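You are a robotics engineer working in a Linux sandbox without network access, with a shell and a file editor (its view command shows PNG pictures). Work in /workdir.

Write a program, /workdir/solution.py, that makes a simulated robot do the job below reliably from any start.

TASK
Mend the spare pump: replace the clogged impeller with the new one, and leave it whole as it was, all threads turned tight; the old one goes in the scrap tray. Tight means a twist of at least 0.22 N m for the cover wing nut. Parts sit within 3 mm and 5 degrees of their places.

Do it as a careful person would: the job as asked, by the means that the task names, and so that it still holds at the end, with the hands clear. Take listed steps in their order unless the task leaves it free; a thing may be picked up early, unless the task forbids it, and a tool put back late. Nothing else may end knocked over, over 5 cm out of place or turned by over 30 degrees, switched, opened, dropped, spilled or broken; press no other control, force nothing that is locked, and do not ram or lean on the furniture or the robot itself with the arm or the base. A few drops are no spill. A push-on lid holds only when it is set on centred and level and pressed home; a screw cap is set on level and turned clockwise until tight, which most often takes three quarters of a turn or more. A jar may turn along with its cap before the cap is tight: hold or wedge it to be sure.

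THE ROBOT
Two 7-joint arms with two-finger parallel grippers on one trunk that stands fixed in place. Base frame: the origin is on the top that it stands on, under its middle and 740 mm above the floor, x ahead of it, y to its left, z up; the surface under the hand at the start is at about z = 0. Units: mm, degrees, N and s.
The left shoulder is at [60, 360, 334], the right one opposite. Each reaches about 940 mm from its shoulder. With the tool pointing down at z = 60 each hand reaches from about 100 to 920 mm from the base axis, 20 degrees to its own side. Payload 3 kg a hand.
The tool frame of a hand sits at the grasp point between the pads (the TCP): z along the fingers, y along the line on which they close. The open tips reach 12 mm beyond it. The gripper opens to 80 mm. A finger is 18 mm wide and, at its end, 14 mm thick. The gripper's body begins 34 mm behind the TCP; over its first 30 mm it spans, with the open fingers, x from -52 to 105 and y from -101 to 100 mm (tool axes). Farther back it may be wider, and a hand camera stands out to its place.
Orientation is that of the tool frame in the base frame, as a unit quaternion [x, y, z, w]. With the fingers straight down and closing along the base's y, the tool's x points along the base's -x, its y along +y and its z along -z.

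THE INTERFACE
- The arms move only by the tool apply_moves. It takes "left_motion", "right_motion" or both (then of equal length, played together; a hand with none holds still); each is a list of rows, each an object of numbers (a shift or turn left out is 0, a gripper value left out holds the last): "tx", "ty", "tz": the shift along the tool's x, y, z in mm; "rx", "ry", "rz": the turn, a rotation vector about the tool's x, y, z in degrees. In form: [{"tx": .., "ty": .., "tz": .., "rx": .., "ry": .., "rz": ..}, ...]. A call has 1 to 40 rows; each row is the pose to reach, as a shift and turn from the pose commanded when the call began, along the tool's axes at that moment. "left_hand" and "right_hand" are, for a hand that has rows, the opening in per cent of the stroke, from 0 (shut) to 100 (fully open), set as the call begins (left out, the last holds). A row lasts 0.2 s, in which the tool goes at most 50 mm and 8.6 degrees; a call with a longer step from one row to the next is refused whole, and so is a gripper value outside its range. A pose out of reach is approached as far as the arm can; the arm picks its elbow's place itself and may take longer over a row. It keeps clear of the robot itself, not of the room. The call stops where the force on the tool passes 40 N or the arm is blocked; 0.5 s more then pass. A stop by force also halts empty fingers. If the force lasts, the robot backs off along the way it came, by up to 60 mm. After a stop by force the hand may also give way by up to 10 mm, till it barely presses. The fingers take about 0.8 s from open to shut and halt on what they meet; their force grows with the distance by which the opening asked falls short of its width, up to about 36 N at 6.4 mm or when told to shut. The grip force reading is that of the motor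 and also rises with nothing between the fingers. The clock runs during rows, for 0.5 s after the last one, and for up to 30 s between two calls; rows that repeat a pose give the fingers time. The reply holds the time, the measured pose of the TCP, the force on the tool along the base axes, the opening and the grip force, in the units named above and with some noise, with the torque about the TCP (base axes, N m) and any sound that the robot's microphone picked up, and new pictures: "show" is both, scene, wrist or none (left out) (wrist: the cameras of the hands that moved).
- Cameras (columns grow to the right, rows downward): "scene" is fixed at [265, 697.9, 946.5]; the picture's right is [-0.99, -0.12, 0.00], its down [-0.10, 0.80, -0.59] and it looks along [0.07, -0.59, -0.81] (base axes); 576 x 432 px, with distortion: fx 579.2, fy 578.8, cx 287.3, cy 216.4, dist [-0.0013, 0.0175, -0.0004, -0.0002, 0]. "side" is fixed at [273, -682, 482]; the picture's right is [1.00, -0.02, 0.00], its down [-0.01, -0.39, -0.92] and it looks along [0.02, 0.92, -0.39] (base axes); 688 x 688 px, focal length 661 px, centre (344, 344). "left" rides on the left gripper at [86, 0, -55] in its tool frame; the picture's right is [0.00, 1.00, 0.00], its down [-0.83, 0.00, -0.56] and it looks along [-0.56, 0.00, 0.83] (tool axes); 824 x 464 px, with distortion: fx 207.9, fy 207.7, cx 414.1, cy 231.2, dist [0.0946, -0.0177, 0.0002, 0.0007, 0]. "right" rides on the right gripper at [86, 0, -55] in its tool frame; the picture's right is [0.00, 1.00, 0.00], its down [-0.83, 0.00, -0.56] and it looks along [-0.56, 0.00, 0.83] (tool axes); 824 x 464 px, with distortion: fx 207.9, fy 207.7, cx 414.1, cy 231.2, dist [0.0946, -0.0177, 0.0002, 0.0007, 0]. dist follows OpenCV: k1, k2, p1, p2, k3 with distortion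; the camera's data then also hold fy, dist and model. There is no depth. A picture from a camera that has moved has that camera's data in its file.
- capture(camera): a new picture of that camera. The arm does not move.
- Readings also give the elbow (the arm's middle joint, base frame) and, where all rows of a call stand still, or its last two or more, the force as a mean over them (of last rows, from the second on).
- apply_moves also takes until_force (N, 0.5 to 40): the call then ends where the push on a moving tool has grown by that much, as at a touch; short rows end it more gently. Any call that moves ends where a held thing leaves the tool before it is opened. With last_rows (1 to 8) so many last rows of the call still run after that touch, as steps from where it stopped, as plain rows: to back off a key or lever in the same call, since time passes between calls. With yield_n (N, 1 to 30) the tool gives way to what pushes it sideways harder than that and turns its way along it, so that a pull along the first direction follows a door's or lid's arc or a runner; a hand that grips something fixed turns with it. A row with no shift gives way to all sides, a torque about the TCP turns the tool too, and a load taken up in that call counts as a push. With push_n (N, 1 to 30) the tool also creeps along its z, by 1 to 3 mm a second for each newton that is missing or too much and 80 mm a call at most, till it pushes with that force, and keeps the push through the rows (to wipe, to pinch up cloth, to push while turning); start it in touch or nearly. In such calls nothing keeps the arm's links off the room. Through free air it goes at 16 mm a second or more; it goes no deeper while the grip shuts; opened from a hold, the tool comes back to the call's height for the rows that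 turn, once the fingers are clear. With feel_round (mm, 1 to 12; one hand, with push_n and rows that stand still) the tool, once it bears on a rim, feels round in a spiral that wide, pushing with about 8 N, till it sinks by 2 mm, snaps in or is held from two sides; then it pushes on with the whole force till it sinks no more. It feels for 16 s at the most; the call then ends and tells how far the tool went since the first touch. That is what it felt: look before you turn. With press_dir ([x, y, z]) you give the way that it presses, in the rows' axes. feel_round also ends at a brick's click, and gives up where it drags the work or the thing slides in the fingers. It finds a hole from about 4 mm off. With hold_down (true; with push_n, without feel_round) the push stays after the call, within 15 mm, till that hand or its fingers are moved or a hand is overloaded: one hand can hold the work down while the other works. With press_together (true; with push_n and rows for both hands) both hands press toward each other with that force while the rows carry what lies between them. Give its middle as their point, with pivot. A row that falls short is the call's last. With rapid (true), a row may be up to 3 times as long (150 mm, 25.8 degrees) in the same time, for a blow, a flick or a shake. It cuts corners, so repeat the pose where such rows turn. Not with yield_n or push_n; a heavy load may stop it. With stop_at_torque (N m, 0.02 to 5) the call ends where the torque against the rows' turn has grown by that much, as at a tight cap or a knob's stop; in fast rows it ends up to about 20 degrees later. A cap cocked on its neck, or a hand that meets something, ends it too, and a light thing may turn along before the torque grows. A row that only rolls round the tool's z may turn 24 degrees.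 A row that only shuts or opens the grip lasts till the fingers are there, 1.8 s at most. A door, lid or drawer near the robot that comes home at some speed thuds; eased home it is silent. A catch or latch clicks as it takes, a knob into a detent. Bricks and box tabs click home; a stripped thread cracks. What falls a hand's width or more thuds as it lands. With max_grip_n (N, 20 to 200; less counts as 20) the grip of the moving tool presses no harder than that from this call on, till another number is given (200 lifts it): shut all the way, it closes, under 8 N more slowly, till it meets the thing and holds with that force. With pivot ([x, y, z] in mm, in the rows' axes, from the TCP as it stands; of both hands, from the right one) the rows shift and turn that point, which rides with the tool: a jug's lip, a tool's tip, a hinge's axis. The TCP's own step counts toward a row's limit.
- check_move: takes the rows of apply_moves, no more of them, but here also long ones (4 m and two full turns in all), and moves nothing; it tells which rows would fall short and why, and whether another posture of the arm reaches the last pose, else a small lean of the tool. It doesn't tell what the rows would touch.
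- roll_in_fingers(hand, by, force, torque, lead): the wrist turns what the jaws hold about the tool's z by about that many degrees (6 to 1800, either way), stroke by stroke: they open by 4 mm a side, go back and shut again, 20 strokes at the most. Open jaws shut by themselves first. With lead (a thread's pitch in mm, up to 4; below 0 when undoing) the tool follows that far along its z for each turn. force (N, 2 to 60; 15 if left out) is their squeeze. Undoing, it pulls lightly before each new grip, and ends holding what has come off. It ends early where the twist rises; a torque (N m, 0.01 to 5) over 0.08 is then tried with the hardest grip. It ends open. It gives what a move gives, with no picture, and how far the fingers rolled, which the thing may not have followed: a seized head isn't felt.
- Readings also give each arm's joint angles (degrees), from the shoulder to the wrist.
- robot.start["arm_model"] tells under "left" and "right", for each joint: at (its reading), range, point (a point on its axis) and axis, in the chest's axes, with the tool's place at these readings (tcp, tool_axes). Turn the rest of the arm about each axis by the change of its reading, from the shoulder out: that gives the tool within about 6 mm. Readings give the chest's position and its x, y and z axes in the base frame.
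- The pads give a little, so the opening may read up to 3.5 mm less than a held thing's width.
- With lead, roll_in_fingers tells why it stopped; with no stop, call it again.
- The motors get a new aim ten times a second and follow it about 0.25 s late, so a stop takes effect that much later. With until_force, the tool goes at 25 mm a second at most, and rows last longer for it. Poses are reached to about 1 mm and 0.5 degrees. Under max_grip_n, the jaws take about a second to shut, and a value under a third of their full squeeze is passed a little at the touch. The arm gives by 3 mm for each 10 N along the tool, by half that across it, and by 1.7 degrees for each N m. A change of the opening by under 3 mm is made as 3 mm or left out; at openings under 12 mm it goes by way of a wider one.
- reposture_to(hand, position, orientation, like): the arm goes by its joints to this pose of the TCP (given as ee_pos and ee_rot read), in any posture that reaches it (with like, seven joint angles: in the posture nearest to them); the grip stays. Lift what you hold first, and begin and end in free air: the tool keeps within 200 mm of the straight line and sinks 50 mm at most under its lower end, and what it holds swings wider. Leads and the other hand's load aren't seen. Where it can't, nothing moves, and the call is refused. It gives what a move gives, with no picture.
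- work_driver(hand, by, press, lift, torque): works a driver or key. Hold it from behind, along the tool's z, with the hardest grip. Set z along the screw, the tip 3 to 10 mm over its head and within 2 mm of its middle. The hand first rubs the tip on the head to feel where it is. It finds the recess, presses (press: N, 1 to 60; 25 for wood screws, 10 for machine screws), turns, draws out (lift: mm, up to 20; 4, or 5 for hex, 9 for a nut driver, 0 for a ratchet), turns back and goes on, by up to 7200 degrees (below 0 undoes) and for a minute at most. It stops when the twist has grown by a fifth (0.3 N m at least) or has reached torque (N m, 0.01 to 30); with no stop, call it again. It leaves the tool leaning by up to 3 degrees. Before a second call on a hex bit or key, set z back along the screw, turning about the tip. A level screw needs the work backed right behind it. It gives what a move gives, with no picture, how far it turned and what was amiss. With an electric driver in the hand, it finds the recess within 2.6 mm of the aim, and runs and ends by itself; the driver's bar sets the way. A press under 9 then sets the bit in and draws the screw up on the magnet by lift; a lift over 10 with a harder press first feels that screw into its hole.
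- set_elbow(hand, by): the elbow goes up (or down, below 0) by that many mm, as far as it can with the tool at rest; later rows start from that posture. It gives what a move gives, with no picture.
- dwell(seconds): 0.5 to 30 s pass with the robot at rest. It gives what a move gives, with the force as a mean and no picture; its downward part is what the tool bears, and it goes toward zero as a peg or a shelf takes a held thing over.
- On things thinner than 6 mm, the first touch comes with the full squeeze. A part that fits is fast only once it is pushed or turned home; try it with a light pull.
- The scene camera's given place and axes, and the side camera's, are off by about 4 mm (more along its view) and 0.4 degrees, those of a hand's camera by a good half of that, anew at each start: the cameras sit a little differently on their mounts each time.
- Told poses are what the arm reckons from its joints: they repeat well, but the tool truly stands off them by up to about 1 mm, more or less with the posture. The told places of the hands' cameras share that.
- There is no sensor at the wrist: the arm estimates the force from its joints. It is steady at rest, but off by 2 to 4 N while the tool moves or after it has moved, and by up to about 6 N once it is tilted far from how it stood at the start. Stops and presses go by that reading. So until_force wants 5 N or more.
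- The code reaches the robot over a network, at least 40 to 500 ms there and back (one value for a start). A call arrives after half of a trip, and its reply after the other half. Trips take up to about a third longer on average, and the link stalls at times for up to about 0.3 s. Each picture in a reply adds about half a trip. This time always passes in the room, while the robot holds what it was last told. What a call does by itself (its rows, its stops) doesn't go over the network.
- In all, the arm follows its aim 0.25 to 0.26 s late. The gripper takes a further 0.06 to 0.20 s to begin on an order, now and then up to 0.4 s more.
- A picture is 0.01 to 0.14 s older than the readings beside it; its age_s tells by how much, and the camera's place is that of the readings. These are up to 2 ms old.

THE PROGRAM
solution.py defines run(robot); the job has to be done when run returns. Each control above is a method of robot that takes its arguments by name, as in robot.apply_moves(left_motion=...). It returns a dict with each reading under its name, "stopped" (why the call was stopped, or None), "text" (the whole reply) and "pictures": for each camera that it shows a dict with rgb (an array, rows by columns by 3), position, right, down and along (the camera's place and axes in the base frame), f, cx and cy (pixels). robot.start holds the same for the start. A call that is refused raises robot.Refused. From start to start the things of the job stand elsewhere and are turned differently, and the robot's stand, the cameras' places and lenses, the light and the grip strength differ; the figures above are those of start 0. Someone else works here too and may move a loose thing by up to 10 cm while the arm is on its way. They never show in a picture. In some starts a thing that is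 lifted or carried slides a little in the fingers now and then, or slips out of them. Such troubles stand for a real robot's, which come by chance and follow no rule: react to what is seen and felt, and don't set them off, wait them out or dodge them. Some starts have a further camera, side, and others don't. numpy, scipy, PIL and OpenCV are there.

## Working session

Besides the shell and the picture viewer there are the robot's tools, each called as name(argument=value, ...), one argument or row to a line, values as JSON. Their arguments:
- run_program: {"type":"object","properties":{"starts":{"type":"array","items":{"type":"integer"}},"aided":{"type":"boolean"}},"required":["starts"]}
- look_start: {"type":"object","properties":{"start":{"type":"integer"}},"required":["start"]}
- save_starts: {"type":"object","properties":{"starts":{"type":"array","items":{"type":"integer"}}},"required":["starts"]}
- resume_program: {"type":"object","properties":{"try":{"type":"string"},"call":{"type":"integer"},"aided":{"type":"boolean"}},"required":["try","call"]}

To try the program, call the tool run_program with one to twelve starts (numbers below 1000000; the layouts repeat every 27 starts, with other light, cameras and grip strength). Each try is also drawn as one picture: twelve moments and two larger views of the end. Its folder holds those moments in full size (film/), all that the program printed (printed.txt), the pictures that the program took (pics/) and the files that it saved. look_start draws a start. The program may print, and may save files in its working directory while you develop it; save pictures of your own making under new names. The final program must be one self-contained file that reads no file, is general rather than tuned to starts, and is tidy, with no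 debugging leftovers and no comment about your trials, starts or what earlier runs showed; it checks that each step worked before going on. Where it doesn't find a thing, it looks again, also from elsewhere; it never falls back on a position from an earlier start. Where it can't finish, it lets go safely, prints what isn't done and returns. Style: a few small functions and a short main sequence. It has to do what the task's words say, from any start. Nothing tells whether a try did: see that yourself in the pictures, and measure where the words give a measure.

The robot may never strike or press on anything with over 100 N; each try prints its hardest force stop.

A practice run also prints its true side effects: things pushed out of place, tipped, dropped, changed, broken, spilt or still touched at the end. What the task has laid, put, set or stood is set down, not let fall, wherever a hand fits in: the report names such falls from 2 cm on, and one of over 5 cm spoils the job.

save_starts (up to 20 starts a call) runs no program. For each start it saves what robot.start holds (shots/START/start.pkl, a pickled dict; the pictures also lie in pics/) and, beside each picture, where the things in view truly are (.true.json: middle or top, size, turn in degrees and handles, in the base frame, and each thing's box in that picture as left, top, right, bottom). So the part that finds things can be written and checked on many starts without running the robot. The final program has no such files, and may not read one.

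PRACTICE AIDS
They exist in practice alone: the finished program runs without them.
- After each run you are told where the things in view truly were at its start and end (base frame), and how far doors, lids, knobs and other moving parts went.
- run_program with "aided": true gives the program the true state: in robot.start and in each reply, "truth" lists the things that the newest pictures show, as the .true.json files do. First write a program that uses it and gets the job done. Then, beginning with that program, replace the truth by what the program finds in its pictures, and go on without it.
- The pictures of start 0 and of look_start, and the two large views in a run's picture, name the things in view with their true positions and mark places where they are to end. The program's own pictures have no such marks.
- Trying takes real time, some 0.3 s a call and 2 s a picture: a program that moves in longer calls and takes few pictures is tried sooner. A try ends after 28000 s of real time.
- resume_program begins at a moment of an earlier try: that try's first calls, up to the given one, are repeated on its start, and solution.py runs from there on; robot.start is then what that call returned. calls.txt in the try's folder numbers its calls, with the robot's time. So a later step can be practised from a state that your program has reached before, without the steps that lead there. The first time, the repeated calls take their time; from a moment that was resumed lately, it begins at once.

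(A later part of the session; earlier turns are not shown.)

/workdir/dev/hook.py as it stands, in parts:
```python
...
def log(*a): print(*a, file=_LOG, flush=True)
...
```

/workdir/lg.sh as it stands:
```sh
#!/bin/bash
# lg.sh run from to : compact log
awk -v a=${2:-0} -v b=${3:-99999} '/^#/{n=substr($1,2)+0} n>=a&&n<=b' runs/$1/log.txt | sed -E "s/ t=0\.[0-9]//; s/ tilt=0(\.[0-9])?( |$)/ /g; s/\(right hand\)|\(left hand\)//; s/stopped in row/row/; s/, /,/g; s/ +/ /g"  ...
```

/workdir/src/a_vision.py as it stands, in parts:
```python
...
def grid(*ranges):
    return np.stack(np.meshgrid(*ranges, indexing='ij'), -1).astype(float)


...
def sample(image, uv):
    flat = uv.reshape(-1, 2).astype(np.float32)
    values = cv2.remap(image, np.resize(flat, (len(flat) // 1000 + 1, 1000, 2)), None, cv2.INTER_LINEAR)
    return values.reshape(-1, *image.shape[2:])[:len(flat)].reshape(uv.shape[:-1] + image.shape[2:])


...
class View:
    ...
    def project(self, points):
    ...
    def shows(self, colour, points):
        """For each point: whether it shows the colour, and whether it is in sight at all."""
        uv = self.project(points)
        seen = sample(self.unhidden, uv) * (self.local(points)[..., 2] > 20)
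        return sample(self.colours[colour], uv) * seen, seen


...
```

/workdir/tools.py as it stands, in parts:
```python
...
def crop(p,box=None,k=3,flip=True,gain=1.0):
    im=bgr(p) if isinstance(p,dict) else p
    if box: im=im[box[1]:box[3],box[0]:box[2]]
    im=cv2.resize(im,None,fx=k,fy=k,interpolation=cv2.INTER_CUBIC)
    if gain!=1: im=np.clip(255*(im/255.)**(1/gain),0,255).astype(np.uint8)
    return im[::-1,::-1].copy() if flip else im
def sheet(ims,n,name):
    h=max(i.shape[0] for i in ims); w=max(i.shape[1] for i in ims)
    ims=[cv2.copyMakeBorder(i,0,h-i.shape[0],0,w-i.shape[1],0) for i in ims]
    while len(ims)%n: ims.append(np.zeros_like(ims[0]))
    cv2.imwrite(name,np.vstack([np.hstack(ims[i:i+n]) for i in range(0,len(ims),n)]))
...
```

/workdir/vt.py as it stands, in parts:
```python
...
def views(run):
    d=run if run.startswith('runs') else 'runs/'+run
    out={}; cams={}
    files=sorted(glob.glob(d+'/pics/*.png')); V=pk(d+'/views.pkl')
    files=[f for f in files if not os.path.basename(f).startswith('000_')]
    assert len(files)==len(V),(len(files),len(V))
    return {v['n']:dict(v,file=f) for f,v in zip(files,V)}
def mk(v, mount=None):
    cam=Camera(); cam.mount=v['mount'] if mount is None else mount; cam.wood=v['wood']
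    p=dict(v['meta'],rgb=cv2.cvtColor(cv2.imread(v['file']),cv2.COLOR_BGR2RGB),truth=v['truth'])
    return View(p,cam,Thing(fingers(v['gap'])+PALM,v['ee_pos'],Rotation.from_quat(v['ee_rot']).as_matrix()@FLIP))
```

```bash
cd /workdir && for s in 1 9; do ./lg.sh 022_start$s | grep -E "put_on|start_thread|run_down>crank|fit_c|fit_i|MOVED" | grep -vE "crank>go|crank>push" | tail -62 | head -44 | sed -E 's/_run_code>//; s/fit_nuts>//' | cut -c1-140; echo; done | head -70
```

```text
 MOVED cover wing nut [295. 268. 105.] y-90 t0 -> [295. 268. 105.] y-37 t0 z[94.0,116.0] | hand [-0.9 0. -2.4] y-180 -> [-1.5 0.2 -2.7] y157
 MOVED cover wing nut [295. 132. 105.] y-90 t0 -> [295. 132. 105.] y-40 t0 z[94.0,116.0] | hand [ 0. -0.1 -2.9] y-178 -> [ 0.3 0.2 -3.3] y15
 MOVED new impeller [295. 200. 165.] y95 t0 -> [294. 200. 132.] y95 t0 z[117.0,147.0] | hand [ 0.1 0.6 -14.2] y-22 -> [ -1.6 -0.3 -14.8] y-2
#241 474.1 fit_impeller>put_on>go p=[295.3,200.4,137.5] y=117.3 F=[2.3,-0.2,-1.4] Mz=0.0 gap=20.2 
#242 475.6 fit_impeller>put_on>go p=[294.1,200.5,136.8] y=117.3 F=[2.7,-0.8,-1.4] Mz=-0.02 gap=20.2 
#243 477.0 fit_impeller>put_on>go p=[294.9,200.7,137.2] y=116.9 F=[2.0,-0.6,-1.7] Mz=-0.04 gap=20.2 
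#244 483.0 fit_impeller>put_on>push p=[295.0,201.3,95.5] y=116.8 F=[1.1,0.6,-1.2] Mz=0.08 gap=20.2 ['row 24 : TOUCH']
#245 484.5 fit_impeller>let_go>grip p=[294.9,201.3,95.5] y=116.9 F=[1.0,0.6,0.1] Mz=0.07 gap=38.2 
#246 485.7 fit_impeller>let_go>go p=[295.0,201.0,130.3] y=117.3 F=[2.9,-1.1,-2.4] Mz=-0.08 gap=38.2 
#264 515.0 fit_cap>put_on>go p=[294.9,200.0,121.0] y=89.4 F=[1.3,0.4,-0.4] Mz=0.11 gap=20.2 
#265 516.4 fit_cap>put_on>go p=[294.6,201.2,120.8] y=89.8 F=[1.6,-0.1,-0.8] Mz=0.09 gap=20.2 
#266 517.9 fit_cap>put_on>go p=[294.8,199.9,121.8] y=89.4 F=[0.9,0.2,-1.0] Mz=0.06 gap=20.2 
#267 519.3 fit_cap>put_on>go p=[295.9,200.4,120.9] y=89.4 F=[0.5,0.7,-1.0] Mz=0.06 gap=20.2 
#268 520.8 fit_cap>put_on>go p=[294.0,200.8,120.9] y=89.4 F=[1.2,1.1,-1.3] Mz=0.1 gap=20.2 
#269 523.6 fit_cap>put_on>push p=[294.4,200.9,110.9] y=89.4 F=[1.8,0.5,2.3] Mz=0.0 gap=20.2 ['row 8 : TOUCH']
#270 527.4 fit_cap>push p=[294.8,201.0,108.5] y=89.4 F=[1.7,-0.4,1.7] Mz=0.03 gap=20.2 ['heard: snap','row 14 : TOUCH']
#271 529.0 fit_cap>let_go>grip p=[293.8,201.2,108.4] y=89.8 F=[1.6,-0.3,0.4] Mz=0.04 gap=40.3 
#272 530.3 fit_cap>let_go>go p=[294.5,200.8,143.8] y=89.4 F=[1.5,-0.2,-2.1] Mz=0.05 gap=40.3 
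#290 562.1 fit_cover>put_on>go p=[295.0,199.6,146.1] y=90.3 F=[1.8,-0.3,-2.7] Mz=0.1 gap=38.2 
#291 566.2 fit_cover>put_on>push p=[295.0,200.1,122.3] y=90.3 F=[1.2,-0.6,-2.7] Mz=0.15 gap=38.2 ['row 15 : TOUCH']
#292 567.9 fit_cover>let_go>grip p=[295.1,200.2,122.3] y=90.3 F=[1.6,-0.2,0.0] Mz=0.15 gap=64.1 
#293 569.1 fit_cover>let_go>go p=[294.7,199.4,157.6] y=89.8 F=[1.5,0.2,0.3] Mz=0.03 gap=64.1 
#316 605.8 start_thread>put_on>go p=[295.0,267.9,121.5] y=175.0 F=[1.3,0.6,0.6] Mz=0.04 gap=16.2 
#317 607.2 start_thread>put_on>go p=[293.9,268.7,122.7] y=175.0 F=[2.2,0.2,-0.5] Mz=-0.02 gap=16.2 
#318 608.7 start_thread>put_on>go p=[294.7,269.0,121.6] y=175.0 F=[2.0,0.2,0.8] Mz=0.01 gap=16.2 
#319 610.1 start_thread>put_on>go p=[294.3,267.9,122.1] y=174.5 F=[0.7,1.3,-0.6] Mz=0.03 gap=16.2 
#320 611.6 start_thread>put_on>go p=[294.4,268.6,122.5] y=175.0 F=[0.9,0.3,-1.0] Mz=0.01 gap=16.2 
#321 613.6 start_thread>put_on>push p=[294.7,268.3,115.7] y=175.0 F=[1.5,0.4,0.5] Mz=-0.02 gap=16.2 ['row 5 : TOUCH']
#322 614.9 start_thread>roll p=[294.7,268.3,115.7] y=175.0 F=[1.0,-4.2,3.5] Mz=-0.01 gap=16.2 
#323 617.1 start_thread>roll p=[294.7,268.5,115.4] y=89.6 F=[1.4,-1.0,3.2] Mz=0.1 gap=16.2 
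#324 619.0 start_thread>push p=[294.7,268.5,115.4] y=89.8 F=[1.7,0.2,-0.5] Mz=0.03 gap=16.2 ['row 4 : TOUCH']
#325 620.5 start_thread>let_go>grip p=[294.7,268.5,115.4] y=89.8 F=[1.6,0.1,-0.1] Mz=0.05 gap=28.1 
#326 621.7 start_thread>let_go>go p=[293.9,268.6,150.4] y=89.8 F=[0.9,-0.5,-1.2] Mz=0.05 gap=28.1 
#332 645.8 run_down>crank p=[320.9,286.0,121.2] y=90.3 F=[0.6,0.2,-0.7] Mz=0.03 gap=0.0 
#333 661.4 run_down>crank p=[319.7,269.5,119.1] y=90.2 F=[4.1,1.7,-0.7] Mz=-0.02 gap=0.0 
#334 672.9 run_down>crank p=[264.8,261.0,118.8] y=90.3 F=[2.4,-1.8,-0.7] Mz=-0.07 gap=0.0 ['row 20 : TOUCH']
#362 716.5 start_thread>put_on>go p=[295.7,132.2,120.6] y=176.6 F=[1.7,-0.8,-1.1] Mz=0.07 gap=15.5 
#363 718.0 start_thread>put_on>go p=[295.3,133.1,121.9] y=176.6 F=[1.2,0.0,-1.5] Mz=-0.05 gap=15.5 
#364 719.4 start_thread>put_on>go p=[295.6,132.0,121.6] y=176.6 F=[0.8,0.3,-1.2] Mz=-0.06 gap=15.5 
#365 720.9 start_thread>put_on>go p=[295.6,133.0,120.9] y=176.6 F=[1.6,-0.5,-1.6] Mz=0.03 gap=15.5 
#366 722.3 start_thread>put_on>go p=[294.8,132.1,121.5] y=176.9 F=[1.5,0.0,-2.2] Mz=0.08 gap=15.5 
#367 724.4 start_thread>put_on>push p=[294.5,132.3,115.0] y=177.0 F=[2.1,0.2,-0.1] Mz=0.01 gap=15.1 ['row 5 : TOUCH']
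#368 725.7 start_thread>roll p=[294.5,132.3,115.0] y=177.0 F=[1.6,-0.4,2.3] Mz=0.02 gap=15.1 
#369 727.9 start_thread>roll p=[294.7,132.5,114.7] y=91.6 F=[1.8,-1.2,3.6] Mz=0.06 gap=15.1 

 MOVED cover wing nut [245. 218. 105.] y-90 t0 -> [245. 218. 105.] y-38 t0 z[94.0,116.0] | hand [ 0.5 0.2 -2. ] y-180 -> [ 0.5 -0. -2.2] y15
 MOVED cover wing nut [245. 82. 105.] y-90 t0 -> [245. 82. 105.] y-38 t0 z[94.0,116.0] | hand [ 0.7 0. -2.6] y-180 -> [ 1.3 0.1 -2.5] y157
#267 393.9 fit_impeller>put_on>go p=[245.2,150.4,136.8] y=63.0 F=[-0.1,1.0,-1.7] Mz=-0.15 gap=21.4 
#268 394.9 fit_impeller>put_on>go p=[245.3,150.4,138.2] y=62.9 F=[-0.6,1.1,-2.0] Mz=-0.2 gap=21.4 
#269 395.9 fit_impeller>put_on>go p=[245.1,149.5,137.1] y=63.5 F=[0.2,0.8,-2.0] Mz=-0.2 gap=21.4 
#270 396.9 fit_impeller>put_on>go p=[245.1,150.5,137.6] y=62.9 F=[0.2,0.6,-1.2] Mz=-0.17 gap=21.4 
#271 397.8 fit_impeller>put_on>go p=[245.2,149.7,137.6] y=63.0 F=[0.3,0.3,-1.5] Mz=-0.14 gap=21.4 
#272 403.2 fit_impeller>put_on>push p=[245.5,149.9,95.5] y=63.0 F=[0.8,2.0,-1.3] Mz=-0.12 gap=21.4 ['row 24 : TOUCH']
#273 404.2 fit_impeller>let_go>grip p=[245.6,150.0,95.6] y=63.0 F=[0.8,1.7,1.0] Mz=-0.13 gap=38.4 
#274 405.0 fit_impeller>let_go>go p=[244.7,149.5,130.5] y=63.5 F=[0.9,1.1,0.6] Mz=-0.07 gap=38.4 
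#292 428.8 fit_cap>put_on>go p=[245.1,148.8,120.3] y=97.9 F=[0.0,2.3,1.3] Mz=-0.16 gap=20.1 
#293 429.8 fit_cap>put_on>go p=[245.2,148.8,120.4] y=97.3 F=[0.9,2.2,1.4] Mz=-0.19 gap=20.1 
#294 432.1 fit_cap>put_on>push p=[245.3,149.5,110.2] y=97.3 F=[1.3,0.2,1.9] Mz=-0.16 gap=20.1 ['row 8 : TOUCH']
#295 435.1 fit_cap>push p=[245.2,149.2,108.4] y=97.5 F=[1.1,0.9,1.5] Mz=-0.12 gap=20.1 ['heard: snap','row 12 : TOUCH']
#296 436.1 fit_cap>let_go>grip p=[245.2,149.2,108.2] y=97.5 F=[1.1,0.8,0.9] Mz=-0.15 gap=40.0 
#297 436.9 fit_cap>let_go>go p=[245.4,149.2,143.5] y=97.5 F=[1.1,2.1,-0.8] Mz=-0.11 gap=40.0 
#315 458.0 fit_cover>put_on>go p=[245.5,149.6,146.2] y=89.4 F=[0.8,0.5,-1.8] Mz=-0.04 gap=38.1 
#316 459.0 fit_cover>put_on>go p=[245.6,149.4,146.3] y=88.9 F=[1.6,0.9,-2.2] Mz=-0.07 gap=38.1 
#317 460.0 fit_cover>put_on>go p=[244.7,148.1,147.2] y=89.4 F=[1.1,1.7,-2.5] Mz=-0.05 gap=38.1 
#318 460.9 fit_cover>put_on>go p=[245.2,149.3,146.0] y=89.0 F=[0.0,1.0,-2.0] Mz=-0.03 gap=38.1 
#319 461.9 fit_cover>put_on>go p=[245.0,148.8,146.7] y=89.0 F=[0.5,0.6,-3.0] Mz=-0.02 gap=38.1 
#320 465.6 fit_cover>put_on>push p=[245.5,149.9,122.5] y=89.0 F=[0.6,0.9,-2.7] Mz=-0.11 gap=38.1 ['row 15 : TOUCH']
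#321 466.6 fit_cover>let_go>grip p=[245.5,149.9,122.6] y=89.0 F=[0.6,1.1,0.7] Mz=-0.11 gap=63.9 
#322 467.4 fit_cover>let_go>go p=[245.3,149.1,157.7] y=89.4 F=[0.7,0.5,-1.1] Mz=-0.12 gap=63.9 
#340 490.5 start_thread>put_on>go p=[246.0,218.9,122.3] y=175.4 F=[2.1,1.6,0.6] Mz=-0.01 gap=16.1 
```

```bash
cd /workdir && cat > t9.py <<'E'
from vt import *
ims=[]
for s in (0,1,2,5,6,8,9,12):
    V=views(f'022_start{s}')
    for n,v in V.items():
        t=[t for t in (v['truth'] or []) if t['name']=='clogged impeller' and t['centre'][2]<25]
        if t and v['ee_pos'][2]>170:
            w=mk(v); c=np.array(t[0]['centre'])*[1,1,0]
            P=c+grid(range(-24,25,2),range(-24,25,2),[9]).reshape(-1,3)
            if w.shows('wood',P)[1].mean()<0.9: continue
            L=np.log((w.image+0.02)/(w.camera.wood+0.02)).astype(np.float32); x=sample(L,w.project(P))
            f=lambda x:np.c_[x[:,1],x[:,0]-x[:,1],x[:,2]-x[:,1]]
            B=grid(range(100,500,4),range(-350,350,4),[0]).reshape(-1,3); B=B[w.shows('wood',B)[0]>0.9]
            print(s,n,'old',np.percentile(f(x),[10,50,90],axis=0).T.ravel().round(2),'wood',np.percentile(f(sample(L,w.project(B))),[2,50,98],axis=0).T.ravel().round(2))
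            u=w.project(c).astype(int); ims.append(crop(w.picture,(max(u[0]-100,0),max(u[1]-80,0),u[0]+100,u[1]+80),2)); break
sheet(ims,4,'v/a.png')
E
python3 t9.py
```

```text
0 215 old [-0.78 -0.55 -0.25  0.01  0.07  0.12 -0.08 -0.01  0.06] wood [-0.55 -0.03  0.14 -0.04 -0.02  0.04 -0.06 -0.02  0.07]
1 225 old [-0.37 -0.16  0.08  0.02  0.07  0.12 -0.04  0.01  0.07] wood [-0.31  0.1   0.31 -0.04 -0.01  0.06 -0.05 -0.01  0.07]
2 223 old [-1.15 -0.54 -0.28  0.01  0.08  0.15 -0.14 -0.05  0.04] wood [-0.57 -0.04  0.18 -0.05 -0.02  0.05 -0.08 -0.03  0.06]
5 244 old [-1.14 -0.57 -0.21  0.06  0.12  0.28 -0.18 -0.03  0.04] wood [-0.77 -0.02  0.11 -0.03 -0.01  0.05 -0.04  0.    0.06]
6 252 old [-0.5  -0.29  0.03  0.03  0.08  0.16 -0.06  0.    0.07] wood [-0.41 -0.03  0.2  -0.03 -0.    0.04 -0.05 -0.01  0.07]
8 218 old [-0.52 -0.26  0.03  0.02  0.07  0.11 -0.05 -0.    0.07] wood [-0.42 -0.    0.23 -0.05 -0.01  0.06 -0.06 -0.01  0.06]
9 248 old [-0.63 -0.35 -0.01  0.02  0.08  0.14 -0.08 -0.02  0.06] wood [-0.48 -0.05  0.2  -0.05 -0.01  0.06 -0.07 -0.03  0.07]
12 282 old [-1.14 -0.63 -0.28  0.06  0.14  0.32 -0.25 -0.05  0.04] wood [-0.35  0.06  0.17 -0.05 -0.02  0.02 -0.05  0.    0.06]
```

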